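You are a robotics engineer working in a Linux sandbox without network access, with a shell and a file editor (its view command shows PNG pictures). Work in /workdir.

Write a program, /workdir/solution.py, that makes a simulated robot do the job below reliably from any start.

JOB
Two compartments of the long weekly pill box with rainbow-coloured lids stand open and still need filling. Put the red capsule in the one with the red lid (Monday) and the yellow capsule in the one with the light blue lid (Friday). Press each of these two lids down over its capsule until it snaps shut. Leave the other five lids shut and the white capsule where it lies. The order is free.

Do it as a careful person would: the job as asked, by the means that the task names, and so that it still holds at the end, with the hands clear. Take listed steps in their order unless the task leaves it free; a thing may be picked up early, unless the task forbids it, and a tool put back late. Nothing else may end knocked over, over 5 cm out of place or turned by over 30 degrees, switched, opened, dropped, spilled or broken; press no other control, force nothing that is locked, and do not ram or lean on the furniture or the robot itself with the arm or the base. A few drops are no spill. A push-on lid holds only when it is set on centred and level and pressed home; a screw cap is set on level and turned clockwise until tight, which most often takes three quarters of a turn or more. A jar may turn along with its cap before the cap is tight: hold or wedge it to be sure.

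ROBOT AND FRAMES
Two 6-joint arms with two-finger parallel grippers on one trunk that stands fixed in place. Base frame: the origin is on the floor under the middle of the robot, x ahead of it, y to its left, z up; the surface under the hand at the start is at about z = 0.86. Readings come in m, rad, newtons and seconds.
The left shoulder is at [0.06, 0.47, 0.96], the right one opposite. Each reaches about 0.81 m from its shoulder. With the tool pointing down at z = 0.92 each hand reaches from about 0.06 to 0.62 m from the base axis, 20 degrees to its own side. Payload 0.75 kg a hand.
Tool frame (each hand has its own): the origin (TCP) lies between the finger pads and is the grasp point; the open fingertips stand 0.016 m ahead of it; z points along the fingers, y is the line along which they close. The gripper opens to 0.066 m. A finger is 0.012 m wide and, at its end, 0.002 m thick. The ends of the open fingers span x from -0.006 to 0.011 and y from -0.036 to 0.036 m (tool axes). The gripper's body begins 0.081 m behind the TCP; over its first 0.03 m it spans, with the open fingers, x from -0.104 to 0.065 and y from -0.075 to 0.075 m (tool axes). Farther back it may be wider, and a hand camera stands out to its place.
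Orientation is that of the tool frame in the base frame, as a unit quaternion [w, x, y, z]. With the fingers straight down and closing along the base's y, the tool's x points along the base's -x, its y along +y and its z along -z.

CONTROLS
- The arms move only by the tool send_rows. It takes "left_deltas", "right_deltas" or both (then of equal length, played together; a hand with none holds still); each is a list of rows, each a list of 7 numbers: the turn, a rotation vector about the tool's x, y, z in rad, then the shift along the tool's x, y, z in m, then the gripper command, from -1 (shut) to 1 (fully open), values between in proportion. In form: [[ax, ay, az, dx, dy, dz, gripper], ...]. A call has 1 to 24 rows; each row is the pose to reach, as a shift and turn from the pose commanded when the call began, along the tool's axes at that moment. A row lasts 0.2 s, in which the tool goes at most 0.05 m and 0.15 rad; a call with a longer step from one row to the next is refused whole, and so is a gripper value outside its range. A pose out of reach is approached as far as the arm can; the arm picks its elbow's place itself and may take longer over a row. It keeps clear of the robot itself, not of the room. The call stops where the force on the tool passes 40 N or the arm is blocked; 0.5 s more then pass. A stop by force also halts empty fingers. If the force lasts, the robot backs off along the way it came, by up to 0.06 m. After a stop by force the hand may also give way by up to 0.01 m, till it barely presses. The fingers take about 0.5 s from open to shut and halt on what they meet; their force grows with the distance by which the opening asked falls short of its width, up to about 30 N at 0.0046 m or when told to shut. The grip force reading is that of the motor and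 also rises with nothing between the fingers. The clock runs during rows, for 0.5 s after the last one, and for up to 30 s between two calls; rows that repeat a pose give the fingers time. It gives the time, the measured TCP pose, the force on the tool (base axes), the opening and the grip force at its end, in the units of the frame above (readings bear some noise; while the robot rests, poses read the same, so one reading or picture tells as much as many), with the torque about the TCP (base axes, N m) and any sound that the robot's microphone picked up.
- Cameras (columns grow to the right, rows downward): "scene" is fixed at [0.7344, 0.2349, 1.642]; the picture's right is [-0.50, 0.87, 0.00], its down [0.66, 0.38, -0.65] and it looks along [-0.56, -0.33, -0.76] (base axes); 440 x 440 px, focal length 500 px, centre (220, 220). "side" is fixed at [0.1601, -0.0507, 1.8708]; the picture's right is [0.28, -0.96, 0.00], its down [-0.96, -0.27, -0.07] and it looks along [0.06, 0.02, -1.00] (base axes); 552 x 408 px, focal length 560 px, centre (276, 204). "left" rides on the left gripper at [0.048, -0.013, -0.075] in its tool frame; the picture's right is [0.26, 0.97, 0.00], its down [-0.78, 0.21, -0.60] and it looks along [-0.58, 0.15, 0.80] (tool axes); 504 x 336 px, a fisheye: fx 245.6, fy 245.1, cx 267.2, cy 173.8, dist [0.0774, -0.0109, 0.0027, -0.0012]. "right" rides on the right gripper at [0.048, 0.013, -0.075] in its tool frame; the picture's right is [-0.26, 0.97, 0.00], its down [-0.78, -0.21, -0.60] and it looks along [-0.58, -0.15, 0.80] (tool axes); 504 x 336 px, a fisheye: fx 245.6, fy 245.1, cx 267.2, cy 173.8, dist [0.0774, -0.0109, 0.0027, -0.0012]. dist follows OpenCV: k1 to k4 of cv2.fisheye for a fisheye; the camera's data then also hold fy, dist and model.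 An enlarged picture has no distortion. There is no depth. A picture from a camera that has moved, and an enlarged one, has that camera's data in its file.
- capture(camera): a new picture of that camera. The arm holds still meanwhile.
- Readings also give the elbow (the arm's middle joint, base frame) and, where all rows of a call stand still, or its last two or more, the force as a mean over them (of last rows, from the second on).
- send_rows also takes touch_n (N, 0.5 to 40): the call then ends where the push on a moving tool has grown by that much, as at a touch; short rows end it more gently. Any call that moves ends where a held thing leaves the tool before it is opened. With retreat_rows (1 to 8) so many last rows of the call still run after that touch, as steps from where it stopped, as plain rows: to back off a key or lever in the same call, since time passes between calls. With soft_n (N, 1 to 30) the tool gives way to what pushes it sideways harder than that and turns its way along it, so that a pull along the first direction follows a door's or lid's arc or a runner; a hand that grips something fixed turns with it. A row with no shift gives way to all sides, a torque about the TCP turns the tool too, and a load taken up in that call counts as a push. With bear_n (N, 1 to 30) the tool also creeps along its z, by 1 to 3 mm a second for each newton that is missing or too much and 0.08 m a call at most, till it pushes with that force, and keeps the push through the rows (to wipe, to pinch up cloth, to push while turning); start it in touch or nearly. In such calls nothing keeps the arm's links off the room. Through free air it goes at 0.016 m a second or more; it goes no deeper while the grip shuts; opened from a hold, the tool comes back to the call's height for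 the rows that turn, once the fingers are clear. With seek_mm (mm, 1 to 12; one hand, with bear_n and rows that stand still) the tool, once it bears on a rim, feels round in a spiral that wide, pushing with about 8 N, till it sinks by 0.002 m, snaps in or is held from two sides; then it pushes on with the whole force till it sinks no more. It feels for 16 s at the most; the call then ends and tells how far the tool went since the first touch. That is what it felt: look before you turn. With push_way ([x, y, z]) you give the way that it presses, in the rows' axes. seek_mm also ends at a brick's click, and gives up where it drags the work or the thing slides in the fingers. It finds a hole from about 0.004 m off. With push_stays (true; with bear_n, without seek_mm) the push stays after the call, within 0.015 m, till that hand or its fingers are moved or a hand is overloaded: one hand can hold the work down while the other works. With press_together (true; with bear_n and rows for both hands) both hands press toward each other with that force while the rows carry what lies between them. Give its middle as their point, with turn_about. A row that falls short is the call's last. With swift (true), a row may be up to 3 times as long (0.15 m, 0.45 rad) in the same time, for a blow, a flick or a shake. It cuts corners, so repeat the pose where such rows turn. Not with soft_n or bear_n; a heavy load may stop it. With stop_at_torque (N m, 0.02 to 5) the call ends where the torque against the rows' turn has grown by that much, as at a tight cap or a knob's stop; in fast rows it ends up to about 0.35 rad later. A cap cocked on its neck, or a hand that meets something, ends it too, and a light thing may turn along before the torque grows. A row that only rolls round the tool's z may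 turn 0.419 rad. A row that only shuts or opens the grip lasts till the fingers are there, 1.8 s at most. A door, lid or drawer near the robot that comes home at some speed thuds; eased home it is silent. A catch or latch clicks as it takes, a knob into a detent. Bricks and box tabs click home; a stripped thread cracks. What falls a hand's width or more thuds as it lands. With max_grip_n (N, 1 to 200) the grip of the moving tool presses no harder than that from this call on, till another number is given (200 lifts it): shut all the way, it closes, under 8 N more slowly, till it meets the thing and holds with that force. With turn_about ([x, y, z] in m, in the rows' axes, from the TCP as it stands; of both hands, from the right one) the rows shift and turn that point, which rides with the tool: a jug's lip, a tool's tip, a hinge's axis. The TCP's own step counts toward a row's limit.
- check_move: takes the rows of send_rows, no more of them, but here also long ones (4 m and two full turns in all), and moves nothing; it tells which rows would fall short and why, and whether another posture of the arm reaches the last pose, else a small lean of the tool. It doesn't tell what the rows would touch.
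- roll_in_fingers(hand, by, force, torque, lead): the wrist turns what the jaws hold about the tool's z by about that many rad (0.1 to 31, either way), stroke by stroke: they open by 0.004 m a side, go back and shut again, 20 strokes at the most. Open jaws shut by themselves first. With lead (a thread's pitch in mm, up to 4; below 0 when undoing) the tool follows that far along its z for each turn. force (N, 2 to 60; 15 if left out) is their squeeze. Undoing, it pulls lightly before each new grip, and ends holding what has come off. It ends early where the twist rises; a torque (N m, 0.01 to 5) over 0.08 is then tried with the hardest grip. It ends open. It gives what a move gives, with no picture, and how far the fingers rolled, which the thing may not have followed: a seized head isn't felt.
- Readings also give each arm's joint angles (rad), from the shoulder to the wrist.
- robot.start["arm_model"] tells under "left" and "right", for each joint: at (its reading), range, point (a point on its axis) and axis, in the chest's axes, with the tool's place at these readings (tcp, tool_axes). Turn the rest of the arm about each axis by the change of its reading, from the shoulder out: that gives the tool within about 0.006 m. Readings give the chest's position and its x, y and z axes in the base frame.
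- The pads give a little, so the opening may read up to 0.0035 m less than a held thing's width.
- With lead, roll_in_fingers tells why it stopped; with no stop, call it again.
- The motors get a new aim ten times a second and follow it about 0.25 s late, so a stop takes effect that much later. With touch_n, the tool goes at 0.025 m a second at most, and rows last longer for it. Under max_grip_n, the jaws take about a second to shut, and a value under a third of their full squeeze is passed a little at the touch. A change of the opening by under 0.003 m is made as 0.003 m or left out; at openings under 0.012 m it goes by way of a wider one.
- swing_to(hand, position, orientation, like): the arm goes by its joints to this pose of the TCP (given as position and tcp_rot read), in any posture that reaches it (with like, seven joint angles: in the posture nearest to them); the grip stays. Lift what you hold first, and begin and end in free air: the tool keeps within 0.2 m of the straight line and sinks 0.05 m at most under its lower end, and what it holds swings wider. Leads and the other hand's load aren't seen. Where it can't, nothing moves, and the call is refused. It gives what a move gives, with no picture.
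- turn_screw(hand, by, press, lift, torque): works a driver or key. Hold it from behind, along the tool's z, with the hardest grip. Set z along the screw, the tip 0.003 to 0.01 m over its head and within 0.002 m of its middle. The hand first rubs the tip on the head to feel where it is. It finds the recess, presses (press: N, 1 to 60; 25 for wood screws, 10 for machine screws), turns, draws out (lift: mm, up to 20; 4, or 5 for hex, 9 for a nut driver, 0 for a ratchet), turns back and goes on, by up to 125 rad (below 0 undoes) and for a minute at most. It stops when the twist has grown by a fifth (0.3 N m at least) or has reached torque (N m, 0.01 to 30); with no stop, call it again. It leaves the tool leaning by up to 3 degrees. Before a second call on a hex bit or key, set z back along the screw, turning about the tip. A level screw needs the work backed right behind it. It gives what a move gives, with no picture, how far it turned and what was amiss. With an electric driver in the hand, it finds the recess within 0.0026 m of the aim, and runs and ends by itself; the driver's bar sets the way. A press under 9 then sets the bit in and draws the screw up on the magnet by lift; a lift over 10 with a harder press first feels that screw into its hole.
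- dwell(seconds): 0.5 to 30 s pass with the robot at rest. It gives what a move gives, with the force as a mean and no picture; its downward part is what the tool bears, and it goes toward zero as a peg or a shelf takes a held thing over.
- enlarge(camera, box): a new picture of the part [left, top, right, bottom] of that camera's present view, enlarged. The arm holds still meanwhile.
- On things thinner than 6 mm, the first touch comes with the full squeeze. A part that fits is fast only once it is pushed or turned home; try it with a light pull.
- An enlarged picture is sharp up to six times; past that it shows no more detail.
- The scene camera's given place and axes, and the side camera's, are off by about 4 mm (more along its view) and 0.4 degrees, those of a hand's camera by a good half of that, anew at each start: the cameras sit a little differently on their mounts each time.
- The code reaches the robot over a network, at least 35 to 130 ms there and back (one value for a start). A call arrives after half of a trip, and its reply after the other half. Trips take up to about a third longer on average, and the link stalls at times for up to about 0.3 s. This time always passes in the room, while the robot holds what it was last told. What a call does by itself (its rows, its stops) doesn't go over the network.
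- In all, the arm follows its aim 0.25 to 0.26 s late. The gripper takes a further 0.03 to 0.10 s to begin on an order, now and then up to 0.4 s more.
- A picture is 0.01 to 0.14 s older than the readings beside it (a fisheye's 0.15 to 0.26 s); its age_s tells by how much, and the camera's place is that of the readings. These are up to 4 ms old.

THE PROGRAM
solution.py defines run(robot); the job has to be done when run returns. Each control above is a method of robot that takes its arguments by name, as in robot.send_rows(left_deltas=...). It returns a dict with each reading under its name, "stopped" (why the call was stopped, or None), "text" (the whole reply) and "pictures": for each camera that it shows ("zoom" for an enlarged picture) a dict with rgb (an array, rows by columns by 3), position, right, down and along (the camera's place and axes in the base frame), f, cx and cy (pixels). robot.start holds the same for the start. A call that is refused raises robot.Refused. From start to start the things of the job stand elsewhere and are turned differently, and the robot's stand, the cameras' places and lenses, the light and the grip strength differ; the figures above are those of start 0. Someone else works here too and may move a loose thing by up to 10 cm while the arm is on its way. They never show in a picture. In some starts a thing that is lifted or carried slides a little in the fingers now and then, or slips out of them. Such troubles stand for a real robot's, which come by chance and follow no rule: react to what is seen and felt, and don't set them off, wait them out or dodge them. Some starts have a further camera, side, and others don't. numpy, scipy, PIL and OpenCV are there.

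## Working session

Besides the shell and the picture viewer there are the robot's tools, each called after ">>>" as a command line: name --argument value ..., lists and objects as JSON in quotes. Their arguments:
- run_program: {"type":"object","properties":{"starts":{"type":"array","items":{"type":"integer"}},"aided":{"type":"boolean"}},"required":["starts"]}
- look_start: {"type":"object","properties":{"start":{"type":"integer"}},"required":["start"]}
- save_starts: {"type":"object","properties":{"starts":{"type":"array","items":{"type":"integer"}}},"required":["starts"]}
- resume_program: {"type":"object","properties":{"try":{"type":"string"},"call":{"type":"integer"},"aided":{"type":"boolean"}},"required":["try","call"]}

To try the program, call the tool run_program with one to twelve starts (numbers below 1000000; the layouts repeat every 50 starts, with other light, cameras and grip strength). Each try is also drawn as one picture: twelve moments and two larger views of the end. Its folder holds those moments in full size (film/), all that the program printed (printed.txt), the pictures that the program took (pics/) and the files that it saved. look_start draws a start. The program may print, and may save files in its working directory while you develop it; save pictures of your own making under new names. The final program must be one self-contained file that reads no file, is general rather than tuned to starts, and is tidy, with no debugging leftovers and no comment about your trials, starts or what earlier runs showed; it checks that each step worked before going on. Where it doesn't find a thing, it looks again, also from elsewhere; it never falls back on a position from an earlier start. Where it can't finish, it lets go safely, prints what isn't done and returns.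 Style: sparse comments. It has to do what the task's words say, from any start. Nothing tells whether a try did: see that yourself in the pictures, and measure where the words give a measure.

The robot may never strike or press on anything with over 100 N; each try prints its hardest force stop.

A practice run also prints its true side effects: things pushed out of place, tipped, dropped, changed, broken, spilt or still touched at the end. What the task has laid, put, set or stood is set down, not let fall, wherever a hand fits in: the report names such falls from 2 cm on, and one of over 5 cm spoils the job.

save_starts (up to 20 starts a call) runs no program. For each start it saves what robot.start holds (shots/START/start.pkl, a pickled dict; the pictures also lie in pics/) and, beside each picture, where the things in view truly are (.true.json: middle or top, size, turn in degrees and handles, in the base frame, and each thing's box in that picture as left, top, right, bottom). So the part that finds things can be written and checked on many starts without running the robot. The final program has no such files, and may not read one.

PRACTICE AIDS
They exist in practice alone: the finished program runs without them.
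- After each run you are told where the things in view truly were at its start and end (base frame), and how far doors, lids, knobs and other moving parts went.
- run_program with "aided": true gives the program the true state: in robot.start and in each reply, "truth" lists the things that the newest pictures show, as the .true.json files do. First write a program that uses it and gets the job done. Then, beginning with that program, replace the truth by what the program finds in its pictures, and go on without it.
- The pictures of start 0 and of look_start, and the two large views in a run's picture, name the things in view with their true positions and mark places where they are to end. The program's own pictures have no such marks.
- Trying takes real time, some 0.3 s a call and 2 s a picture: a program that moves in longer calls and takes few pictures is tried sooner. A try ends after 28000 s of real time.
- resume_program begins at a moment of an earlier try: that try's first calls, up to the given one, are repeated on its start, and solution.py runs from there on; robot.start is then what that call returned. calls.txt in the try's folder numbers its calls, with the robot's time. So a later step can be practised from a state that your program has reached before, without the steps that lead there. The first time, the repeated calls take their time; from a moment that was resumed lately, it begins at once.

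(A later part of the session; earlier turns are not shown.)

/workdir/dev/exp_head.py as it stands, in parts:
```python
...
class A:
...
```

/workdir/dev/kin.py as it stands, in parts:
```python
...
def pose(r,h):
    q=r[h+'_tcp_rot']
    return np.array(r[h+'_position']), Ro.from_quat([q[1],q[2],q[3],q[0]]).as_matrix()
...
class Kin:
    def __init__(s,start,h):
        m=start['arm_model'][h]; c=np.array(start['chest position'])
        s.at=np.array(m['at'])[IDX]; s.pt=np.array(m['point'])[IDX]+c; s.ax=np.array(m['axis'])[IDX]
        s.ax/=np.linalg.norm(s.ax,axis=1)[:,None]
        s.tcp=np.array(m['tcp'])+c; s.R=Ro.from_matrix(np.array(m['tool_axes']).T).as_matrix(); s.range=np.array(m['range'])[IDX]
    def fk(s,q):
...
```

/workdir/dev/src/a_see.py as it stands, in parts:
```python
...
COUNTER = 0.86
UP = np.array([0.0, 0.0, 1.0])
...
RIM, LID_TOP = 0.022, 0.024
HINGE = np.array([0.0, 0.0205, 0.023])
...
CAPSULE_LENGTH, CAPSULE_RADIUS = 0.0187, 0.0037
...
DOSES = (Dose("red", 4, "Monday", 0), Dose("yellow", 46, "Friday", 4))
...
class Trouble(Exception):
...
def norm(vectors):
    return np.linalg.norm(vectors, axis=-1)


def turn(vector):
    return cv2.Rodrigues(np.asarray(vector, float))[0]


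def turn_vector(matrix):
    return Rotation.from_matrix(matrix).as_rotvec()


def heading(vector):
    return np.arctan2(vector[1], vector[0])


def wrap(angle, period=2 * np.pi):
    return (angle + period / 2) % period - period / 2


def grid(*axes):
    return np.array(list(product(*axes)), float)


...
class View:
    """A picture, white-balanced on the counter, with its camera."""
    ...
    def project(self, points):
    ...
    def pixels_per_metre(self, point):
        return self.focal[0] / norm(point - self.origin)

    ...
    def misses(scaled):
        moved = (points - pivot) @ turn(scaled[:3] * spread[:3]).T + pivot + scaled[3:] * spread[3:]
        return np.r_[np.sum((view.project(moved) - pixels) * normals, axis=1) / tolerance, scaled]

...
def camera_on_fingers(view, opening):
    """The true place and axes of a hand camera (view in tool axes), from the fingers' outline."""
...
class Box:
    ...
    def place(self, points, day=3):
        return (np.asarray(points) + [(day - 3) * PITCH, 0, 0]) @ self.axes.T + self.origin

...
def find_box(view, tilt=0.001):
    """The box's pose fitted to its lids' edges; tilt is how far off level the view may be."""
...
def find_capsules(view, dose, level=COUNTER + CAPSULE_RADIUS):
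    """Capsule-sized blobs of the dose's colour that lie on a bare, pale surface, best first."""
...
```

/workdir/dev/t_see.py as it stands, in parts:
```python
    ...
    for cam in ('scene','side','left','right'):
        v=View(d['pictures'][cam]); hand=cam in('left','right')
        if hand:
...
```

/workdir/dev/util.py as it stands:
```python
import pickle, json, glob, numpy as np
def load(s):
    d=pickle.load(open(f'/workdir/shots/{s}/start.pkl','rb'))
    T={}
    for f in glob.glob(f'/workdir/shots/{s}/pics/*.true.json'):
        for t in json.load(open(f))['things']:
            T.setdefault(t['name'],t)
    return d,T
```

View /workdir/dev/m.png

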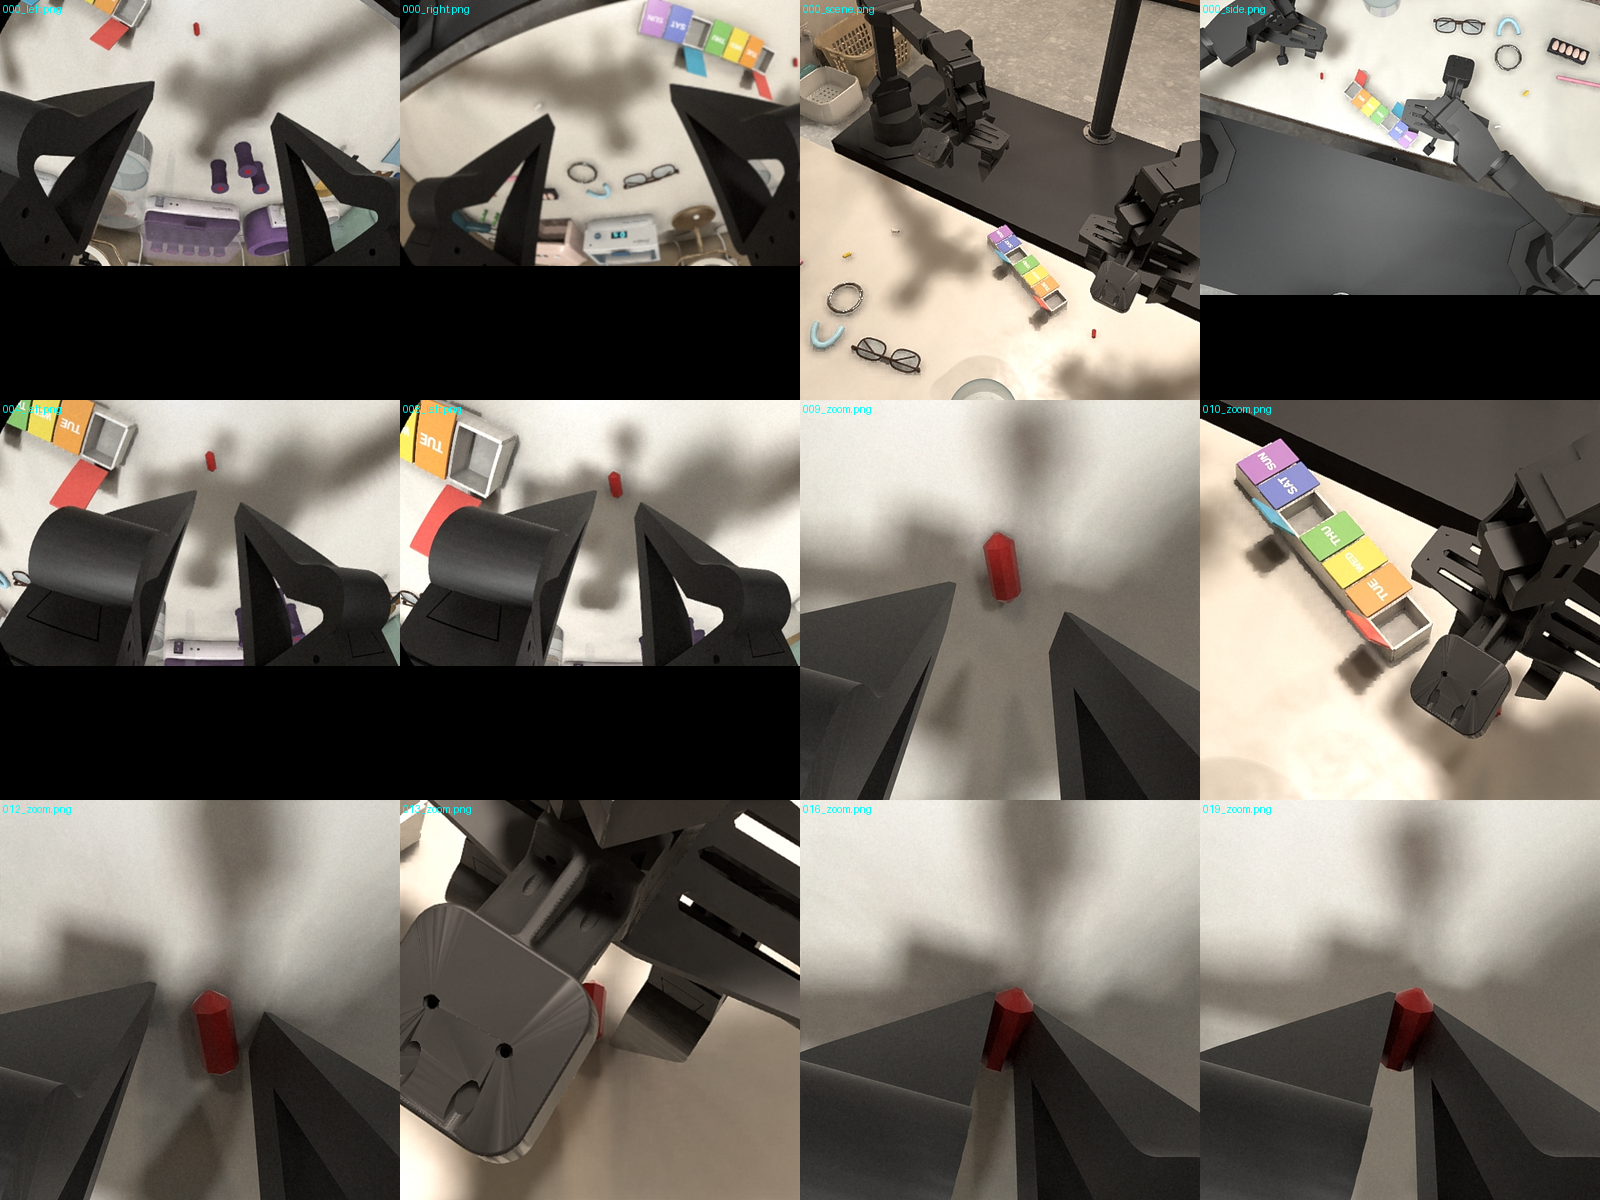

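```bash
cd /workdir/dev; cat > src/b_arm.py <<'E'


# ---------------------------------------------------------------- moving

JOINTS = [0, 1, 3, 4, 5, 6]
WRIST_TO_TIP = TIP + [0, 0, 0.2]
LONGEST_REACH = 0.595
GRIP_FORCE = 10


def pointing_down(angles):
    """Tool axes for (yaw, roll, pitch); roll tilts the closing line and pitch turns about it."""
    return Rotation.from_euler("ZXY", angles).as_matrix() * [-1, 1, -1]


class Arm:
    """One arm, steered by its fingertips. It learns how far its joints trail and aims beyond."""

    def __init__(self, robot, name):
        self.robot, self.name, self.side = robot, name, 1 if name == "left" else -1
        model, chest = robot.start["arm_model"][name], np.array(robot.start["chest position"])
        self.zero, self.limits, self.pivots, self.spins = (
            np.array(model[key])[JOINTS] for key in ("at", "range", "point", "axis"))
        self.pivots += chest
        self.spins /= norm(self.spins)[:, None]
        self.shoulder = self.pivots[1]
        self.zero_axes = Rotation.from_matrix(np.transpose(model["tool_axes"])).as_matrix()
        self.zero_tip = model["tcp"] + chest + self.zero_axes @ TIP
        self.read(robot.start)
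        self.aim, self.opening = self.joints, FULL_OPENING
        self.way = np.zeros(6)
        self.lag = np.tile([0.0, 1.0], (6, 1))  # each joint's bias and its share of the usual dead band
        self.doubt = np.tile(np.diag([0.008, 0.25]) ** 2, (6, 1, 1))
        self.skew = np.eye(3)
        self.mount = None

    def read(self, reply):
        self.reply = reply
        self.axes = Rotation.from_quat(np.roll(reply[f"{self.name}_tcp_rot"], -1)).as_matrix()
        self.tip = reply[f"{self.name}_position"] + self.axes @ TIP
        self.joints = self.inverse(self.tip, self.axes, np.array(reply[f"{self.name}_joint angles"])[JOINTS])
        self.width = reply[f"{self.name}_grip_width"]

    def forward(self, joints):
        spin, shift, lines = np.eye(3), np.zeros(3), []
        for axis, pivot, angle in zip(self.spins, self.pivots, joints - self.zero):
            lines.append((spin @ axis, spin @ pivot + shift))
            step = turn(axis * angle)
            spin, shift = spin @ step, shift + spin @ (pivot - step @ pivot)
        tip = spin @ self.zero_tip + shift
        axes, pivots = np.swapaxes(lines, 0, 1)
        return tip, spin @ self.zero_axes, np.vstack([np.cross(axes, tip - pivots).T, axes.T])

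    def inverse(self, tip, axes, joints):
        for _ in range(40):
            here, now, jacobian = self.forward(joints)
            miss = np.r_[tip - here, turn_vector(axes @ now.T)]
            if norm(miss) < 1e-5:
                break
            step = np.linalg.solve(jacobian.T @ jacobian + 1e-6 * np.eye(6), jacobian.T @ miss)
            joints = joints + step / max(1, np.abs(step).max() / 0.3)
        return joints

    def posture(self, tip, axes, like=None):
        """Elbow-up joint angles for a pose, or None if it is out of range."""
        if like is None:
            swing = wrap(heading(tip - axes @ WRIST_TO_TIP - self.shoulder) - heading(self.pivots[4] - self.shoulder))
            twist = wrap(heading(axes[:, 1]) - heading(self.zero_axes[:, 1]) - swing)
            like = self.zero + np.array([swing, 0, 0, 0, 0, twist]) * self.spins[:, 2]
        joints = wrap(self.inverse(tip, axes, like))
        within = np.all((joints > self.limits[:, 0] + 0.02) & (joints < self.limits[:, 1] - 0.02))
        return joints if within and norm(self.forward(joints)[0] - tip) < 0.001 else None

    def band(self, tip):
        return np.array([0.0035, 0.004 + 0.036 * norm((tip - self.shoulder)[:2]), 0.01, 0.005, 0.005, 0.005])

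    def learn(self):
        basis = np.column_stack([np.ones(6), self.way * self.band(self.tip)])
        surprise = self.aim - self.joints - np.sum(basis * self.lag, axis=1)
        spread = np.einsum("jab,jb->ja", self.doubt, basis)
        gain = spread / (np.sum(spread * basis, axis=1) + 0.0015 ** 2)[:, None]
        self.lag += gain * surprise[:, None]
        self.lag[:, 1] = np.clip(self.lag[:, 1], 0.2, 2)
        self.doubt -= gain[:, :, None] * spread[:, None]

    def play(self, aims, **options):
        """Send joint aims as rows; the robot takes them relative to its last commanded pose."""
        grip = 2 * self.opening / FULL_OPENING - 1
        for first in range(0, len(aims), 24):
            chunk = aims[first:first + 24]
            (tip, axes, _), *poses = map(self.forward, [self.aim, *chunk])
            rows = [[*turn_vector(axes.T @ now), *(here - now @ TIP - tip) @ axes + TIP, grip] for here, now, _ in poses]
            self.read(self.robot.send_rows(**{f"{self.name}_deltas": np.array(rows).tolist()},
                                           max_grip_n=GRIP_FORCE, **options))
            self.aim = chunk[-1]
            if self.reply["stopped"]:
                self.aim = self.joints + self.lag[:, 0]
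                self.doubt[:, 0, 0] += 0.02 ** 2
                raise Trouble(self.reply["stopped"])

    def follow(self, tips, axes=None, step=0.02, touching=False):
        """Take the fingertips along straight lines through tips while the hand turns to axes."""
        corners = np.vstack([self.tip, tips])
        axes = self.axes if axes is None else axes
        goal = self.posture(corners[-1], axes)
        if goal is None:
            raise Trouble(f"out of the {self.name} arm's reach")
        gone = np.r_[0, np.cumsum(norm(np.diff(corners, axis=0)) + 1e-9)]
        count = int(max(gone[-1] / step, np.abs(goal - self.joints).max() / 0.1)) + 2
        shares = np.cumsum(np.minimum(np.minimum(np.arange(count) + 0.5, np.arange(count)[::-1] + 0.3), 2))
        aims, turning = [self.aim], self.joints
        for share in shares / shares[-1]:
            tip = np.array([np.interp(share * gone[-1], gone, values) for values in corners.T])
            blend = self.joints + share * (goal - self.joints)
            joints = self.inverse(tip, self.forward(blend)[1], blend)
            moved = np.abs(joints - turning) > 0.001
            self.way, turning = np.where(moved, np.sign(joints - turning), self.way), np.where(moved, joints, turning)
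            aim = joints + self.lag[:, 0] + self.lag[:, 1] * self.way * self.band(tip)
            (here, now, _), (there, then, _) = self.forward(aims[-1]), self.forward(aim)
            parts = int(max(norm(there - here) / 0.04, norm(turn_vector(now.T @ then)) / 0.135)) + 1
            aims.extend(np.linspace(aims[-1], aim, parts + 1)[1:])
        self.doubt += np.diag([0.001 + 0.02 * gone[-1], 0.03]) ** 2
        self.play(aims[1:] + aims[-1:])
        if not touching:
            self.learn()

    def go(self, tip, axes=None, within=0.004, step=0.02):
        axes = self.axes if axes is None else axes
        for _ in range(4):
            self.follow([tip], axes, step)
            if norm(self.tip - tip) < within:
                return
        if norm(self.tip - tip) > within + 0.005:
            raise Trouble(f"the {self.name} hand is held up")

    def grip(self, opening):
        self.opening = opening
        self.play([self.aim] * 3)

    def calibrate(self, picture):
        given = View(picture)
        origin, axes = (given.origin - self.tip) @ self.axes + TIP, given.axes @ self.axes
        self.mount = camera_on_fingers(View(picture, origin, axes), self.width) or (origin, axes)

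    def look(self):
        self.read(self.robot.capture(camera=self.name))
        axes = self.skew @ self.axes
        return View(self.reply["pictures"][self.name], self.tip + axes @ (self.mount[0] - TIP), self.mount[1] @ axes.T)
E
cat > src/c_plan.py <<'E'


# ---------------------------------------------------------------- planning

TRAVEL = COUNTER + 0.095
Block = namedtuple("Block", "centre yaw half top weight")
Plan = namedtuple("Plan", "cost axes")


def hand_points(opening):
    """Points that outline the fingers, the gripper's body and the camera's line of sight."""
    points = []
    for depth, share, side in product((0, 0.005, 0.011, 0.018, 0.027, 0.038, 0.052, 0.068), (0, 0.5, 1), (-1, 1)):
        x = np.interp(share, (0, 1), (-0.0015 - 0.33 * depth, 0.0083 + 0.214 * depth))
        points.append([x, side * (opening / 2 + 0.0018 + 0.393 * depth), 0.016 - depth])
    rail = grid((-0.035, 0, 0.035), (-0.075, -0.04, 0.04, 0.075), (-0.081, -0.11))
    spine = grid((-0.104, -0.07, 0.065), (-0.03, 0, 0.03), (-0.081, -0.11))
    return np.vstack([points, rail, spine, np.linspace(TIP, [0.048, 0, -0.075], 8)]) - TIP


def box_blocks(box, open_days, hollow=None):
    """The box and its open lids as upright blocks; hollow is a compartment to leave free."""
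    def block(day, x, y, top):
        return Block(box.place([np.mean(x), np.mean(y), 0], day), box.yaw,
                     np.array([np.ptp(x), np.ptp(y)]) / 2, COUNTER + top, 1)

    blocks = [block(day, (-0.014, 0.014), (y, y + 0.009), top)
              for day in open_days for y, top in ((0.02, 0.038), (0.029, 0.053), (0.038, 0.065))]
    for day in range(7):
        if day != hollow:
            blocks.append(block(day, (-0.016, 0.016), (-0.026, 0.021), LID_TOP))
        else:
            blocks += [block(day, (-0.016, 0.016), (y, y + 0.01), RIM) for y in (-0.028, 0.018)]
            blocks += [block(day, (x, x + 0.01), (-0.02, 0.02), RIM) for x in (-0.024, 0.014)]
    return blocks


def back_of_counter(tip):
    """Tall things may stand beyond the work, so the hand had better stay in front of it."""
    return Block(np.array([max(0.5, tip[0] + 0.04) + 0.2, 0, 0]), 0, np.array([0.2, 1]), COUNTER + 0.15, 0.25)


def plan_attitude(arm, tips, yaws, opening, blocks, rolls=(0, 8, 15), pitches=(0, 10, 20, 30)):
    """The least awkward hand attitude that reaches all tips, and above them, clear of the blocks.

    yaws lists (yaw, cost) pairs.
    """
    tips = np.atleast_2d(tips)
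    index, roll, pitch = grid(range(len(yaws)), *(np.radians(np.union1d(a, np.negative(a))) for a in (rolls, pitches))).T
    yaw, cost = np.array(yaws)[index.astype(int)].T
    axes = pointing_down(np.column_stack([yaw, roll, pitch]))
    stops = np.vstack([tips, [[*tip[:2], TRAVEL] for tip in tips]])
    reach = norm(stops[:, None] - axes @ WRIST_TO_TIP - arm.shoulder).max(axis=0)
    cost = cost + (pitch / 0.4) ** 2 + (roll / np.radians(max(rolls)) * 1.3) ** 2 + (np.maximum(reach - 0.55, 0) / 0.025) ** 2
    axes, cost = axes[reach < LONGEST_REACH], cost[reach < LONGEST_REACH]
    outline = hand_points(opening)
    points = tips[:, None, None] + outline @ np.swapaxes(axes, 1, 2)
    margin = 0.004 + 0.06 * norm(outline)
    for block in [*blocks, back_of_counter(max(tips, key=lambda tip: tip[0]))]:
        flat = np.abs((points - block.centre) @ turn(block.yaw * UP)[:, :2]) - block.half
        gap = np.maximum(flat.max(axis=-1), points[..., 2] - block.top)
        cost += block.weight * (np.maximum(margin - gap, 0).max(axis=(0, 2)) / 0.003) ** 2
    best = Plan(np.inf, None)
    for choice in np.argsort(cost):
        if cost[choice] > best.cost:
            break
        joints = arm.posture(tips[0], axes[choice])
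        if joints is not None and abs(joints[5]) < 2.8:
            best = min(best, Plan(cost[choice] + 0.25 * abs(joints[5] - arm.joints[5]), axes[choice]), key=lambda plan: plan.cost)
    return best


def yaws_along(yaw):
    return [(yaw + np.radians(off + flip), (off / 14) ** 2) for off in (-24, -12, 0, 12, 24) for flip in (0, 180)]
E
cat > t_plan.py <<'E'
import sys,time
from util import *
exec(''.join(open(f'src/{f}.py').read() for f in ('a_see','b_arm','c_plan')))
np.set_printoptions(precision=3,suppress=True,linewidth=200)
class R: pass
def ang(p):
    if p.axes is None: return '      --          '
    y,r,pi=np.degrees(Rotation.from_matrix(p.axes*[-1,1,-1]).as_euler('ZXY')); return f'{p.cost:5.1f} {y:4.0f} {r:3.0f} {pi:3.0f}'
t0=time.time()
for s in range(40):
    d,T=load(s); r=R(); r.start=d
    arms=[Arm(r,'left'),Arm(r,'right')]
    yaw=np.radians(T['monday compartment']['yaw']); A=turn(yaw*UP)
    box=Box(np.array([*T['monday compartment']['top'][:2],0.86])+A@[0.09,0,0],A)
    out=f'{s:2d} '
    for dose,n in zip(DOSES,('iron capsule','fish oil capsule')):
        c=np.array([*T[n]['centre'][:2],0.86]); cy=np.radians(T[n]['yaw']+22.5)
        pk=[plan_attitude(a,c,yaws_along(cy),0.02,box_blocks(box,(0,4))) for a in arms]
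        pl=[plan_attitude(a,box.place([0,0,0.012],dose.day),[(box.yaw+k*np.pi/12,0) for k in range(24)],0.0075,box_blocks(box,(0,4),dose.day),rolls=(0,10,20)) for a in arms]
        sh=[plan_attitude(a,box.place([[0,0.062,0.048],[0,-0.012,0.025]],dose.day),[(box.yaw+k*np.pi/6,0) for k in range(12)],0,[],rolls=(0,10,20),pitches=(0,10,20)) for a in arms]
        f=lambda P: min(zip(P,'LR'),key=lambda z:z[0].cost)
        direct=min(a.cost+b.cost for a,b in zip(pk,pl))
        out+=' | '.join(f(P)[1]+ang(f(P)[0]) for P in (pk,pl,sh))+f' d{direct:5.1f} || '
    print(out)
print(time.time()-t0)
E
python3 t_plan.py
```

```text
 0 L  0.1   18   0   0 | L  0.3  -25   0   0 | L  0.2   35   0   0 d  0.4 || R  1.3  152   0  10 | L  0.4  -25   0   0 | R  0.2    5   0 -10 d  2.2 || 
 1 L  4.7 -121  15  30 | R 15.1 -149  20  10 | R  1.4 -179   0  20 d  inf || R  0.2  -53   0   0 | R  3.5 -149   0  10 | R  1.0   91 -10 -10 d  3.8 || 
 2 L  2.0  180   0  20 | R  2.7   66 -10 -10 | R  1.8   51 -10 -20 d  7.0 || R  0.3   68   0   0 | R  0.9   81   0   0 | R  0.8   -9   0 -20 d  1.1 || 
 3 L  0.7  -44   8 -10 | R  0.8   83   0   0 | R  0.3   83   0   0 d  8.9 || R  0.6 -147   0   0 | R  0.8   83   0   0 | R  0.5  143   0   0 d  1.4 || 
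 4 L  0.2   56   0   0 | R  0.5   55   0   0 | R  0.2   25   0 -10 d  2.3 || R  0.8  178   0   0 | R  0.5   55   0   0 | R  0.2   25   0   0 d  1.3 || 
 5 L  0.2    1   0   0 | R  0.5  -16   0   0 | R  0.0   44   0   0 d  7.3 || R  3.3  105 -15  20 | R  0.6  -16   0   0 | R  0.0   44   0   0 d  3.9 || 
 6 L  0.1  -26   0   0 | R  1.1   56   0 -10 | R  0.3   26   0 -10 d  3.0 || R  2.8 -153   8  20 | R  0.6  -34   0   0 | R  0.0   -4   0   0 d  3.4 || 
 7 L  0.2    0   0   0 | R  0.6   84   0   0 | R  0.0   24   0   0 d 10.6 || R  3.0  152   0  20 | R  0.6   -6   0   0 | R  0.0   -6   0   0 d  3.5 || 
 8 L  0.3 -120   0   0 | R  0.6   29   0   0 | R  0.0   29   0   0 d  inf || R  3.7  128  -8  30 | R  2.4  119 -10   0 | R  0.7   89 -10   0 d  6.2 || 
 9 L  0.2   56   0   0 | R  0.6   27   0 -10 | L  0.3  -33   0 -10 d  1.2 || R  0.1   -5   0   0 | R  0.3   27   0   0 | R  0.2   27   0 -10 d  0.4 || 
10 R  0.3    5   0 -10 | R  0.5   73   0   0 | R  0.1   43   0   0 d  0.8 || R  1.0  172   0  10 | R  0.6   73   0   0 | R  0.0   13   0   0 d  1.6 || 
11 L  0.4  -75   0   0 | R  1.8   47   0   0 | R  0.4   47   0 -10 d  5.4 || R  1.0   20   0 -20 | L  0.6   47   0   0 | L  0.2  -13   0 -10 d  4.3 || 
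12 L  0.8 -160   0   0 | R  0.5   81   0   0 | R  0.0   21   0   0 d 15.8 || R  0.0   -2   0   0 | R  0.7   81   0   0 | R  0.2   51   0   0 d  0.7 || 
13 L  0.1   36   0   0 | R  7.0 -172   0  20 | R  1.4   53 -10 -20 d 11.6 || R  0.3  -69   0   0 | R  0.7  -67   0   0 | R  0.2   23   0 -10 d  1.0 || 
14 L  1.9 -138   8  20 | R  0.5  -51   0   0 | R  0.0    9   0   0 d 16.2 || R  0.1   25   0   0 | R  6.7  129 -20   0 | R  1.9 -171 -10  20 d  6.8 || 
15 L  0.3   38   0 -10 | L  0.5  -71   0   0 | L  0.0  -11   0   0 d  0.8 || R  0.1   -4   0   0 | L  0.6  -71   0   0 | L  0.1  -11   0   0 d  6.0 || 
16 L  0.6  114   0  10 | R  0.5  -35   0   0 | R  0.0   25   0   0 d 32.5 || R  1.2 -148  -8  10 | R  0.6  -35   0   0 | R  0.0   25   0   0 d  1.8 || 
17 L  0.3  -56   0   0 | R  9.9 -166   0  20 | R  2.9 -106  20  20 d 13.8 || R  1.0   41   0 -20 | R  0.8  -76   0   0 | R  0.3   14   0 -10 d  1.8 || 
18 L  0.5   82   0  10 | R  0.3   22   0   0 | R  0.2   22  -0 -10 d  1.6 || R  1.5  178   8  10 | R  0.4   22   0   0 | R  0.2   52   0   0 d  1.9 || 
19 L  0.2  -39   0   0 | R  2.2  -52   0   0 | R  0.7   68   0 -10 d  4.7 || R  0.9   32  -8 -10 | L  0.5   38   0   0 | L  0.1    8   0   0 d  6.3 || 
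20 L  0.0   20   0   0 | R  1.2 -161   0   0 | R  0.9  169   0  10 d  6.9 || R  0.2   46   0   0 | R  1.4  -71   0  10 | R  0.3   19  -0 -10 d  1.7 || 
21 L  0.2   56   0   0 | R  0.6  -70   0   0 | R  0.2  -10   0 -10 d  8.3 || R  0.1  -59   0   0 | R  0.6   20   0   0 | R  0.0  -10   0   0 d  0.7 || 
22 L  3.7  -50  15 -30 | L  0.3   13   0   0 | L  0.2   13   0 -10 d  4.0 || R  1.1  -92   8  10 | R  0.4   13   0   0 | R  0.8   13   0 -20 d  1.6 || 
23 L  0.3    3   0 -10 | R  7.8  180   0  20 | R  2.0  180 -10  20 d 18.3 || R  0.0  -14   0   0 | R  0.6   -0   0   0 | R  0.1   -0   0   0 d  0.6 || 
24 L  0.2  -44   0 -10 | R  0.4   29   0   0 | R  0.0   -1   0   0 d  4.6 || R  4.5  124 -15  30 | R  0.4   29   0   0 | R  0.0   29   0   0 d  4.9 || 
25 L  2.4   50  -8 -30 | L  1.4   60 -10  -0 | R  0.8   30   0 -20 d  3.9 || R  0.3   52   0   0 | R  0.5  -30   0   0 | R  0.0   -0   0   0 d  0.9 || 
26 L  1.0  -41   0 -20 | R  0.4  -21   0   0 | R  0.0    9   0   0 d 53.0 || R  0.2  -58   0   0 | R  1.1  -21   0   0 | R  0.3   39   0 -10 d  1.3 || 
27 L  0.2  -40   0   0 | R  0.6   23   0   0 | R  0.0   23   0   0 d  7.2 || R  1.3 -148   0  20 | R  0.7  -67   0   0 | R  0.3   53   0 -10 d  2.0 || 
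28 L  0.2   62   0   0 | R  0.9  -82   0   0 | R  0.5   68   0 -10 d  3.4 || R  0.3  -82   0   0 | L  1.2    8   0   0 | L  0.3  -22   0 -10 d  5.6 || 
29 L  0.2   52   0   0 | R  4.3  145   0  10 | R  1.4  175   0  20 d  inf || R  0.3   70   0   0 | R  0.5   55   0   0 | R  0.2   25   0 -10 d  0.8 || 
30 L  0.5 -158   0   0 | R  0.9  103   0   0 | R  0.5   73   0 -10 d  inf || R  0.4  -90   0   0 | R  0.4   13   0   0 | R  0.0   43   0   0 d  0.9 || 
31 L  2.6  145  -8  20 | R  1.9  -24   0 -10 | R  0.5   66   0 -10 d 10.1 || R  4.5   57 -15 -30 | R  0.9   66   0   0 | R  0.3   36   0 -10 d  5.4 || 
32 L  0.2    0   0 -10 | R  1.3  141   0   0 | R  0.7  -69  10   0 d 12.5 || R  2.7  160   0  20 | R  1.1  -39   0   0 | R  0.2   21   0 -10 d  3.8 || 
33 L  0.3  -13   0 -10 | R  0.3   21   0   0 | R  0.0   21   0   0 d 20.0 || R  0.9 -174   0   0 | R  0.4   21   0   0 | R  0.1   21   0   0 d  1.2 || 
34 L  0.1   24   0   0 | L  0.5   46   0   0 | L  0.0   16   0   0 d  0.5 || R  0.3   58   0   0 | R  1.0   46   0 -10 | L  1.0  -44   0 -20 d  1.2 || 
35 L  1.2  120  -8  10 | R  0.5  -27   0   0 | R  0.0   33   0   0 d  7.7 || R  0.0  -18   0   0 | L  1.3   63   0  10 | L  0.3  -27   0 -10 d  2.3 || 
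36 L  1.4  158   0  20 | R  0.5   68   0   0 | R  0.1   38   0   0 d  9.2 || R  1.3 -143   0  20 | R  0.6   68   0   0 | R  0.2    8   0 -10 d  1.9 || 
37 L  6.9   58 -15 -30 | L  3.3 -154  10  10 | L  1.9  -49  10 -20 d 10.2 || R  1.6 -165   0  20 | L  1.0  -49   0 -10 | R  0.7   11  10 -10 d  3.0 || 
38 L  2.9  156  -8  20 | R  1.9  163   0  10 | R  1.3  163 -10  10 d  inf || R  3.8  120 -15  30 | R  0.5   73   0   0 | R  0.0   43   0   0 d  4.3 || 
39 L  0.7   45  -8  -0 | R  4.3  171   0  10 | R  1.4  171   0  20 d  5.2 || R 14.8  106 -15  20 | R  0.6   81   0   0 | R  0.0   21   0   0 d 15.5 || 
17.837129592895508
```

```bash
cd /workdir/dev; cat > src/d_job.py <<'E'


# ---------------------------------------------------------------- the job

PICK_OPENING, RELEASE_OPENING = 0.02, 0.0125


def at_height(point, z):
    return np.array([point[0], point[1], z])


class Job:
    def __init__(self, robot):
        self.robot = robot
        self.arms = [Arm(robot, name) for name in ("left", "right")]
        for arm in self.arms:
            arm.calibrate(robot.start["pictures"][arm.name])
        self.cameras = [name for name in ("side", "scene") if name in robot.start["pictures"]]
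        self.box = None
        self.open_days = {dose.day for dose in DOSES}
        self.misses = []

    def rise(self, arm):
        if arm.tip[2] < TRAVEL - 0.01:
            arm.follow([at_height(arm.tip, TRAVEL)])

    def park(self, arm):
        home = np.array([0.25, 0.48 * arm.side, 1.08])
        if norm(arm.tip - home) > 0.04:
            self.rise(arm)
            arm.follow([home], pointing_down([0, 0, 0]), step=0.035)

    def travel(self, arm, point, plan):
        if plan.axes is None:
            raise Trouble(f"out of the {arm.name} arm's reach")
        self.park(self.arms[arm is self.arms[0]])
        self.rise(arm)
        arm.go(at_height(point, TRAVEL), plan.axes, within=0.006, step=0.028)

    def overview(self, camera):
        return View(self.robot.capture(camera=camera)["pictures"][camera])

    def close_up(self, camera, view, point, size):
        half = max(size * view.pixels_per_metre(point), view.value.shape[1] / 6) / 2
        middle = np.clip(view.project(point), half, np.array(view.value.shape[::-1]) - half)
        box = np.r_[middle - half, middle + half].astype(int).tolist()
        return View(self.robot.enlarge(camera=camera, box=box)["pictures"]["zoom"])

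    def survey(self, dose):
        """Find the box and the dose's capsule with the hands out of the way."""
        for arm in self.arms:
            self.park(arm)
        views = {camera: self.overview(camera) for camera in self.cameras}
        self.box = max(filter(None, map(find_box, views.values())), key=lambda box: box.support)
        found = []
        for camera, view in views.items():
            for rough in find_capsules(view, dose)[:3]:
                closer = find_capsules(self.close_up(camera, view, rough.centre, 0.06), dose)
                found += [capsule for capsule in closer if norm(capsule.centre - rough.centre) < 0.01]
        if not found:
            raise Trouble(f"the {dose.colour} capsule is not to be seen")
        return max(found, key=lambda capsule: capsule.quality
                   * 0.5 ** sum(norm(capsule.centre - miss) < 0.02 for miss in self.misses))

    def spot(self, arm, dose, expected, within):
        found = [capsule for capsule in find_capsules(arm.look(), dose) if norm(capsule.centre - expected.centre) < within]
        if not found:
            self.misses.append(expected.centre)
            raise Trouble(f"the {dose.colour} capsule is not where it was seen")
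        return found[0]

    def plan_pick(self, arm, point, yaw):
        return plan_attitude(arm, at_height(point, COUNTER), yaws_along(yaw), PICK_OPENING,
                             box_blocks(self.box, self.open_days))

    def plan_insert(self, arm, dose):
        yaws = [(self.box.yaw + k * np.pi / 12, np.cos(k * np.pi / 12) ** 2) for k in range(24)]
        return plan_attitude(arm, self.box.place([0, 0, 0.012], dose.day), yaws, 2 * CAPSULE_RADIUS,
                             box_blocks(self.box, self.open_days, dose.day), rolls=(0, 10, 20))

    def land(self, arm, point):
        for depth in (0.004, 0.008, 0.012):
            arm.follow([at_height(point, COUNTER - depth)], step=0.005, touching=True)
            if arm.tip[2] > COUNTER - depth + 0.0025:
                return

    def pick(self, arm, dose, capsule):
        arm.opening = PICK_OPENING
        for _ in range(3):
            self.travel(arm, capsule.centre, self.plan_pick(arm, capsule.centre, capsule.yaw))
            before, capsule = capsule, self.spot(arm, dose, capsule, 0.14)
            if norm(capsule.centre - before.centre) < 0.025 and abs(wrap(capsule.yaw - before.yaw, np.pi)) < 0.17:
                break
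        for height in (0.04, 0.015):
            arm.go(at_height(capsule.centre, COUNTER + height), within=0.002, step=0.015)
            capsule = self.spot(arm, dose, capsule, 0.015)
        self.land(arm, capsule.centre)
        capsule = self.spot(arm, dose, capsule, 0.015)
        arm.grip(0)
        arm.follow([at_height(arm.tip, COUNTER + 0.025)], step=0.01)
        if not 0.004 < arm.width < 0.01:
            raise Trouble(f"the fingers missed the {dose.colour} capsule")
        arm.look()

    def see_box(self, arm, day, tilt):
        """Measure the box from the hand, and from its level the hand's true tilt. Returns how far it is off."""
        box = find_box(arm.look(), tilt)
        if box is None:
            raise Trouble("the box is not where it was seen")
        level = turn(np.cross(box.axes[:, 2], UP))
        arm.skew = level @ arm.skew
        before, self.box = self.box, Box(level @ (box.origin - arm.tip) + arm.tip, level @ box.axes)
        ends = [[0, -0.06, 0], [0, 0.06, 0]]
        return norm(self.box.place(ends, day) - before.place(ends, day)).max()

    def insert(self, arm, dose):
        for _ in range(3):
            self.travel(arm, self.box.place([0, 0, 0], dose.day), self.plan_insert(arm, dose))
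            if self.see_box(arm, dose.day, 0.07) < 0.03:
                break
        arm.go(self.box.place([0, 0, RIM + 0.012], dose.day), within=0.0015, step=0.012)
        try:
            self.see_box(arm, dose.day, 0.01)
        except Trouble as trouble:
            print(trouble)
        arm.go(self.box.place([0, 0, RIM + 0.004], dose.day), within=0.0012, step=0.005)
        arm.follow([self.box.place([0, 0, 0.011], dose.day)], step=0.005, touching=True)
        arm.look()
        arm.grip(RELEASE_OPENING)
        arm.follow([at_height(arm.tip, COUNTER + 0.04), at_height(arm.tip, TRAVEL)], step=0.012)
        arm.look()

    def lid_stroke(self, day):
        arc = np.radians(np.arange(85, 0, -10))
        spots = [(0.062, 0.047), (0.05, 0.05), (0.038, 0.056), (0.028, 0.059),
                 *zip(HINGE[1] - 0.033 * np.cos(arc), HINGE[2] + 0.003 + 0.033 * np.sin(arc))]
        return self.box.place([[0, y, z] for y, z in spots], day)

    def plan_shut(self, arm, dose):
        yaws = [(self.box.yaw + k * np.pi / 6, 0) for k in range(12)]
        return plan_attitude(arm, self.lid_stroke(dose.day)[[0, -1]], yaws, 0, [], (0, 10, 20), (0, 10, 20))

    def shut(self, arm, dose):
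        arm.opening = 0
        self.travel(arm, self.box.place([0, 0, 0], dose.day), self.plan_shut(arm, dose))
        self.see_box(arm, dose.day, 0.04)
        stroke = self.lid_stroke(dose.day)
        arm.follow([at_height(stroke[0], TRAVEL)])
        arm.go(stroke[0], within=0.003, step=0.012)
        arm.look()
        for part in np.array_split(stroke[1:], 4):
            arm.follow(part, step=0.006, touching=True)
            arm.look()
        for depth in (0.004, 0.01, 0.02, 0.03, 0.04):
            arm.follow([at_height(stroke[-1], COUNTER + LID_TOP - depth)], step=0.005, touching=True)
            if "click" in arm.reply["text"]:
                break
        arm.look()
        self.rise(arm)
        arm.look()
        self.open_days.discard(dose.day)

    def fill(self, dose):
        capsule = self.survey(dose)
        arm = min(self.arms, key=lambda arm: self.plan_pick(arm, capsule.centre, capsule.yaw).cost + self.plan_insert(arm, dose).cost)
        self.pick(arm, dose, capsule)
        self.insert(arm, dose)
        self.shut(arm, dose)


def run(robot):
    job = Job(robot)
    for dose in DOSES:
        job.fill(dose)
    for arm in job.arms:
        job.park(arm)
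E
cat > src/z_debug.py <<'E'


# ---- development wrapper
import pickle as _pickle, traceback as _tb
np.set_printoptions(precision=1, suppress=True, linewidth=200)
_LOG, _STATE = [], dict(n=0, truth=None, depth=0)


def _mm(v):
    return np.round(np.asarray(v, float) * 1000, 1)


def _wrap(cls, name, show):
    if not hasattr(cls, name):
        return
    inner = getattr(cls, name)

    def outer(self, *a, **k):
        try:
            out = inner(self, *a, **k)
        except Exception as e:
            print(f"   !{name}: {type(e).__name__} {e}")
            raise
        show(self, out, *a, **k)
        return out
    setattr(cls, name, outer)


def _follow(arm, out, tips, axes=None, **k):
    r = arm.reply
    extra = [l for l in r["text"].splitlines() if not l.startswith(("clock", "left", "right", "chest"))]
    lid = [(t["name"][:3], t["now"]) for t in r.get("truth") or [] if t["name"] in ("monday lid", "friday lid")]
    print(f"#{_STATE['n']} t{r['clock']} {arm.name[0]} to {_mm(tips[-1])} err {_mm(arm.tip - tips[-1])} F {r[arm.name + '_force']} w {arm.width}", *extra)


def _look(arm, view):
    r = arm.reply
    _LOG.append(dict(n=_STATE["n"], arm=arm.name, pic=r["pictures"][arm.name], origin=view.origin, axes=view.axes, tip=arm.tip, tool=arm.axes,
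                     skew=arm.skew, truth=r.get("truth"), box=None if _STATE["job"].box is None else (_STATE["job"].box.origin, _STATE["job"].box.axes),
                     stack=[f.name for f in _tb.extract_stack() if f.name != "outer"][-4:-1]))
    if r.get("truth"):
        print("      truth", *[f"{t['name'][:4]} {_mm(t['centre'])} y{t['yaw']} t{t['tilt']}" if "yaw" in t else f"{t['name'][:3]}lid {t['now']}"
                               for t in r["truth"] if t["name"] in ("iron capsule", "fish oil capsule", "weekly pill box", "monday lid", "friday lid")])


def _ang(axes):
    return None if axes is None else np.degrees(Rotation.from_matrix(axes * [-1, 1, -1]).as_euler("ZXY")).round()


_wrap(Arm, "follow", _follow)
_wrap(Arm, "look", _look)
_wrap(Arm, "grip", lambda arm, out, o: print(f"#{_STATE['n']} grip {o} w {arm.width} f {arm.reply[arm.name + '_finger_force']}"))
_wrap(Job, "survey", lambda job, c, dose=None, *a: print("== survey", dose and dose.colour, c and (_mm(c.centre), round(np.degrees(c.yaw)), round(c.quality, 2)), "box", _mm(job.box.origin), round(np.degrees(job.box.yaw), 1)))
_wrap(Job, "spot", lambda job, c, arm, *a: print(f"#{_STATE['n']} spot", _mm(c.centre), "rel", _mm((c.centre - arm.tip) @ arm.axes), round(np.degrees(c.yaw)), f"len {c.length * 1000:.1f} q {c.quality:.2f}"))
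_wrap(Job, "see_box", lambda job, off, arm, *a, **k: print(f"#{_STATE['n']} box", _mm(job.box.origin), round(np.degrees(job.box.yaw), 1), "off", _mm(off), "skew", np.degrees(turn_vector(arm.skew))))
_wrap(Job, "travel", lambda job, out, arm, point, plan: print(f"   plan {plan.cost:.1f}", _ang(plan.axes)))


class _Proxy:
    def __init__(self, robot):
        self._robot, self.start = robot, robot.start
        if globals().get("_NOSIDE"):
            self.start = dict(robot.start, pictures={k: v for k, v in robot.start["pictures"].items() if k != "side"})

    def __getattr__(self, name):
        inner = getattr(self._robot, name)
        if isinstance(inner, type):
            return inner

        def call(*a, **k):
            _STATE["n"] += 1
            return inner(*a, **k)
        return call


_run, _init = run, Job.__init__


def _job_init(self, robot):
    _STATE["job"] = self
    _init(self, robot)


Job.__init__ = _job_init


def run(robot):
    import contextlib, io
    text = io.StringIO()
    try:
        with contextlib.redirect_stdout(text):
            _run(_Proxy(robot))
    except Exception:
        text.write(_tb.format_exc())
        print(_tb.format_exc()[-400:])
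    open("trace.txt", "w").write(text.getvalue())
    print(*[l[:150] for l in text.getvalue().splitlines() if not l.startswith(("#", " ", "="))][-8:], sep="\n")
    _pickle.dump(_LOG, open("log.pkl", "wb"))
E
cat > build.sh <<'E'
#!/bin/bash
cd /workdir/dev/src
if [ "$1" = final ]; then cat a_see.py b_arm.py c_plan.py d_job.py > ../../solution.py
else cat a_see.py b_arm.py c_plan.py d_job.py z_debug.py "$@" > ../../solution.py; fi
python3 -m py_compile ../../solution.py && wc -l ../../solution.py
E
chmod +x build.sh; ./build.sh
```

```text
844 ../../solution.py
```

>>> run_program --starts '[0]' --aided true

```text
start 0: the program ran to its end; ended at 11 s after 7 calls; force stops 0; side effects: none; picture: runs/006_start0/film.png
truly, at the start (base frame, m): iron capsule middle [0.342, 0.207, 0.864], turned 176.0 degrees; monday compartment top [0.326, 0.119, 0.863], turned -115.0 degrees; monday lid middle [0.356, 0.105, 0.904], turned to 120.0 degrees (shut 0.0, open 120.0); fish oil capsule middle [0.439, -0.296, 0.864], turned 129.0 degrees; friday compartment top [0.275, 0.01, 0.863], turned -115.0 degrees; friday lid middle [0.306, -0.004, 0.904], turned to 120.0 degrees (shut 0.0, open 120.0); sunday lid middle [0.248, -0.043, 0.884], turned to -0.0 degrees (shut 0.0, open 120.0); saturday lid middle [0.26, -0.016, 0.884], turned to -0.0 degrees (shut 0.0, open 120.0); thursday lid middle [0.285, 0.038, 0.884], turned to -0.0 degrees (shut 0.0, open 120.0); tuesday lid middle [0.31, 0.093, 0.884], turned to -0.0 degrees (shut 0.0, open 120.0); weekly pill box middle [0.288, 0.037, 0.871], turned -115.0 degrees; wednesday lid middle [0.298, 0.065, 0.884], turned to -0.0 degrees (shut 0.0, open 120.0); magnesium capsule middle [0.34, -0.25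, 0.864], turned -90.0 degrees; heated hair roller middle [0.535, 0.335, 0.891], turned -90.0 degrees; water jug middle [0.57, 0.13, 0.932], turned 110.0 degrees; heated hair roller middle [0.59, 0.3, 0.891], turned -90.0 degrees
truly, at the end (base frame, m): iron capsule middle [0.342, 0.207, 0.864], turned 176.0 degrees; monday compartment top [0.326, 0.119, 0.863], turned -115.0 degrees; monday lid middle [0.356, 0.105, 0.904], turned to 120.0 degrees (shut 0.0, open 120.0); fish oil capsule middle [0.439, -0.296, 0.864], turned 129.0 degrees; friday compartment top [0.275, 0.01, 0.863], turned -115.0 degrees; friday lid middle [0.306, -0.004, 0.904], turned to 120.0 degrees (shut 0.0, open 120.0); tuesday lid middle [0.31, 0.093, 0.884], turned to -0.0 degrees (shut 0.0, open 120.0); wednesday lid middle [0.298, 0.065, 0.884], turned to -0.0 degrees (shut 0.0, open 120.0); thursday lid middle [0.285, 0.038, 0.884], turned to -0.0 degrees (shut 0.0, open 120.0); weekly pill box middle [0.288, 0.037, 0.871], turned -115.0 degrees; water jug middle [0.57, 0.13, 0.932], turned 110.0 degrees; heated hair roller middle [0.535, 0.335, 0.891], turned -90.0 degrees; saturday lid middle [0.26, -0.016, 0.884], turned to -0.0 degrees (shut 0.0, open 120.0); heated hair roller middle [0.59, 0.3, 0.891], turned -90.0 degrees; sunday lid middle [0.248, -0.043, 0.884], turned to -0.0 degrees (shut 0.0, open 120.0); heated hair roller middle [0.58, 0.38, 0.891], turned -90.0 degrees
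truly, parts that move: monday lid turns from 0 (shut) to 120 (open) degrees: 120 at the start, 120 to 120 on the way, 120 at the end; friday lid turns from 0 (shut) to 120 (open) degrees: 120 at the start, 120 to 120 on the way, 120 at the end; sunday lid turns from 0 (shut) to 120 (open) degrees: -0 at the start, -0 to -0 on the way, -0 at the end; saturday lid turns from 0 (shut) to 120 (open) degrees: -0 at the start, -0 to -0 on the way, -0 at the end; thursday lid turns from 0 (shut) to 120 (open) degrees: -0 at the start, -0 to -0 on the way, -0 at the end; tuesday lid turns from 0 (shut) to 120 (open) degrees: -0 at the start, -0 to -0 on the way, -0 at the end; wednesday lid turns from 0 (shut) to 120 (open) degrees: -0 at the start, -0 to -0 on the way, -0 at the end; right glasses arm turns from 0 (shut) to 88 (open) degrees: -0 at the start, -0 to -0 on the way, -0 at the end
EL), plan.axes, within=0.006, step=0.028)
    ~~~~~~^^^^^^^^^^^^^^^^^^^^^^^^^^^^^^^^^^^^^^^^^^^^^^^^^^^^^^^^^^^^^^^
  File "solution.py", line 478, in go
    self.follow([tip], axes, step)
    ~~~~~~~~~~~^^^^^^^^^^^^^^^^^^^
  File "solution.py", line 770, in outer
    show(self, out, *a, **k)
    ~~~~^^^^^^^^^^^^^^^^^^^^
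TypeError: _follow() takes from 3 to 4 positional arguments but 5 were given

Traceback (most recent call last):
TypeError: _follow() takes from 3 to 4 positional arguments but 5 were given
```

```bash
cd /workdir/dev; sed -i 's/def _follow(arm, out, tips, axes=None, \*\*k):/def _follow(arm, out, tips, *a, **k):/' src/z_debug.py; ./build.sh
```

```text
844 ../../solution.py
```

>>> run_program --starts '[0]' --aided true

```text
start 0: the program ran to its end; ended at 12 s after 9 calls; force stops 0; side effects: none; picture: runs/007_start0/film.png
truly, at the start (base frame, m): iron capsule middle [0.342, 0.207, 0.864], turned 176.0 degrees; monday compartment top [0.326, 0.119, 0.863], turned -115.0 degrees; monday lid middle [0.356, 0.105, 0.904], turned to 120.0 degrees (shut 0.0, open 120.0); fish oil capsule middle [0.439, -0.296, 0.864], turned 129.0 degrees; friday compartment top [0.275, 0.01, 0.863], turned -115.0 degrees; friday lid middle [0.306, -0.004, 0.904], turned to 120.0 degrees (shut 0.0, open 120.0); sunday lid middle [0.248, -0.043, 0.884], turned to -0.0 degrees (shut 0.0, open 120.0); saturday lid middle [0.26, -0.016, 0.884], turned to -0.0 degrees (shut 0.0, open 120.0); thursday lid middle [0.285, 0.038, 0.884], turned to -0.0 degrees (shut 0.0, open 120.0); tuesday lid middle [0.31, 0.093, 0.884], turned to -0.0 degrees (shut 0.0, open 120.0); weekly pill box middle [0.288, 0.037, 0.871], turned -115.0 degrees; wednesday lid middle [0.298, 0.065, 0.884], turned to -0.0 degrees (shut 0.0, open 120.0); magnesium capsule middle [0.34, -0.25, 0.864], turned -90.0 degrees; heated hair roller middle [0.535, 0.335, 0.891], turned -90.0 degrees; water jug middle [0.57, 0.13, 0.932], turned 110.0 degrees; heated hair roller middle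 [0.59, 0.3, 0.891], turned -90.0 degrees
truly, at the end (base frame, m): iron capsule middle [0.342, 0.207, 0.864], turned 176.0 degrees; monday compartment top [0.326, 0.119, 0.863], turned -115.0 degrees; monday lid middle [0.356, 0.105, 0.904], turned to 120.0 degrees (shut 0.0, open 120.0); fish oil capsule middle [0.439, -0.296, 0.864], turned 129.0 degrees; friday compartment top [0.275, 0.01, 0.863], turned -115.0 degrees; friday lid middle [0.306, -0.004, 0.904], turned to 120.0 degrees (shut 0.0, open 120.0); tuesday lid middle [0.31, 0.093, 0.884], turned to -0.0 degrees (shut 0.0, open 120.0); wednesday lid middle [0.298, 0.065, 0.884], turned to -0.0 degrees (shut 0.0, open 120.0); thursday lid middle [0.285, 0.038, 0.884], turned to -0.0 degrees (shut 0.0, open 120.0); weekly pill box middle [0.288, 0.037, 0.871], turned -115.0 degrees; heated hair roller middle [0.535, 0.335, 0.891], turned -90.0 degrees; water jug middle [0.57, 0.13, 0.932], turned 110.0 degrees; saturday lid middle [0.26, -0.016, 0.884], turned to -0.0 degrees (shut 0.0, open 120.0); heated hair roller middle [0.59, 0.3, 0.891], turned -90.0 degrees; sunday lid middle [0.248, -0.043, 0.884], turned to -0.0 degrees (shut 0.0, open 120.0); heated hair roller middle [0.58, 0.38, 0.891], turned -90.0 degrees
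truly, parts that move: monday lid turns from 0 (shut) to 120 (open) degrees: 120 at the start, 120 to 120 on the way, 120 at the end; friday lid turns from 0 (shut) to 120 (open) degrees: 120 at the start, 120 to 120 on the way, 120 at the end; sunday lid turns from 0 (shut) to 120 (open) degrees: -0 at the start, -0 to -0 on the way, -0 at the end; saturday lid turns from 0 (shut) to 120 (open) degrees: -0 at the start, -0 to -0 on the way, -0 at the end; thursday lid turns from 0 (shut) to 120 (open) degrees: -0 at the start, -0 to -0 on the way, -0 at the end; tuesday lid turns from 0 (shut) to 120 (open) degrees: -0 at the start, -0 to -0 on the way, -0 at the end; wednesday lid turns from 0 (shut) to 120 (open) degrees: -0 at the start, -0 to -0 on the way, -0 at the end; right glasses arm turns from 0 (shut) to 88 (open) degrees: -0 at the start, -0 to -0 on the way, -0 at the end
out = inner(self, *a, **k)
  File "solution.py", line 494, in look
    self.read(self.robot.capture(camera=self.name))
    ~~~~~~~~~^^^^^^^^^^^^^^^^^^^^^^^^^^^^^^^^^^^^^^
  File "solution.py", line 387, in read
    self.axes = Rotation.from_quat(np.roll(reply[f"{self.name}_tcp_rot"], -1)).as_matrix()
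                                           ~~~~~^^^^^^^^^^^^^^^^^^^^^^^^
KeyError: 'left_tcp_rot'

Traceback (most recent call last):
KeyError: 'left_tcp_rot'
```

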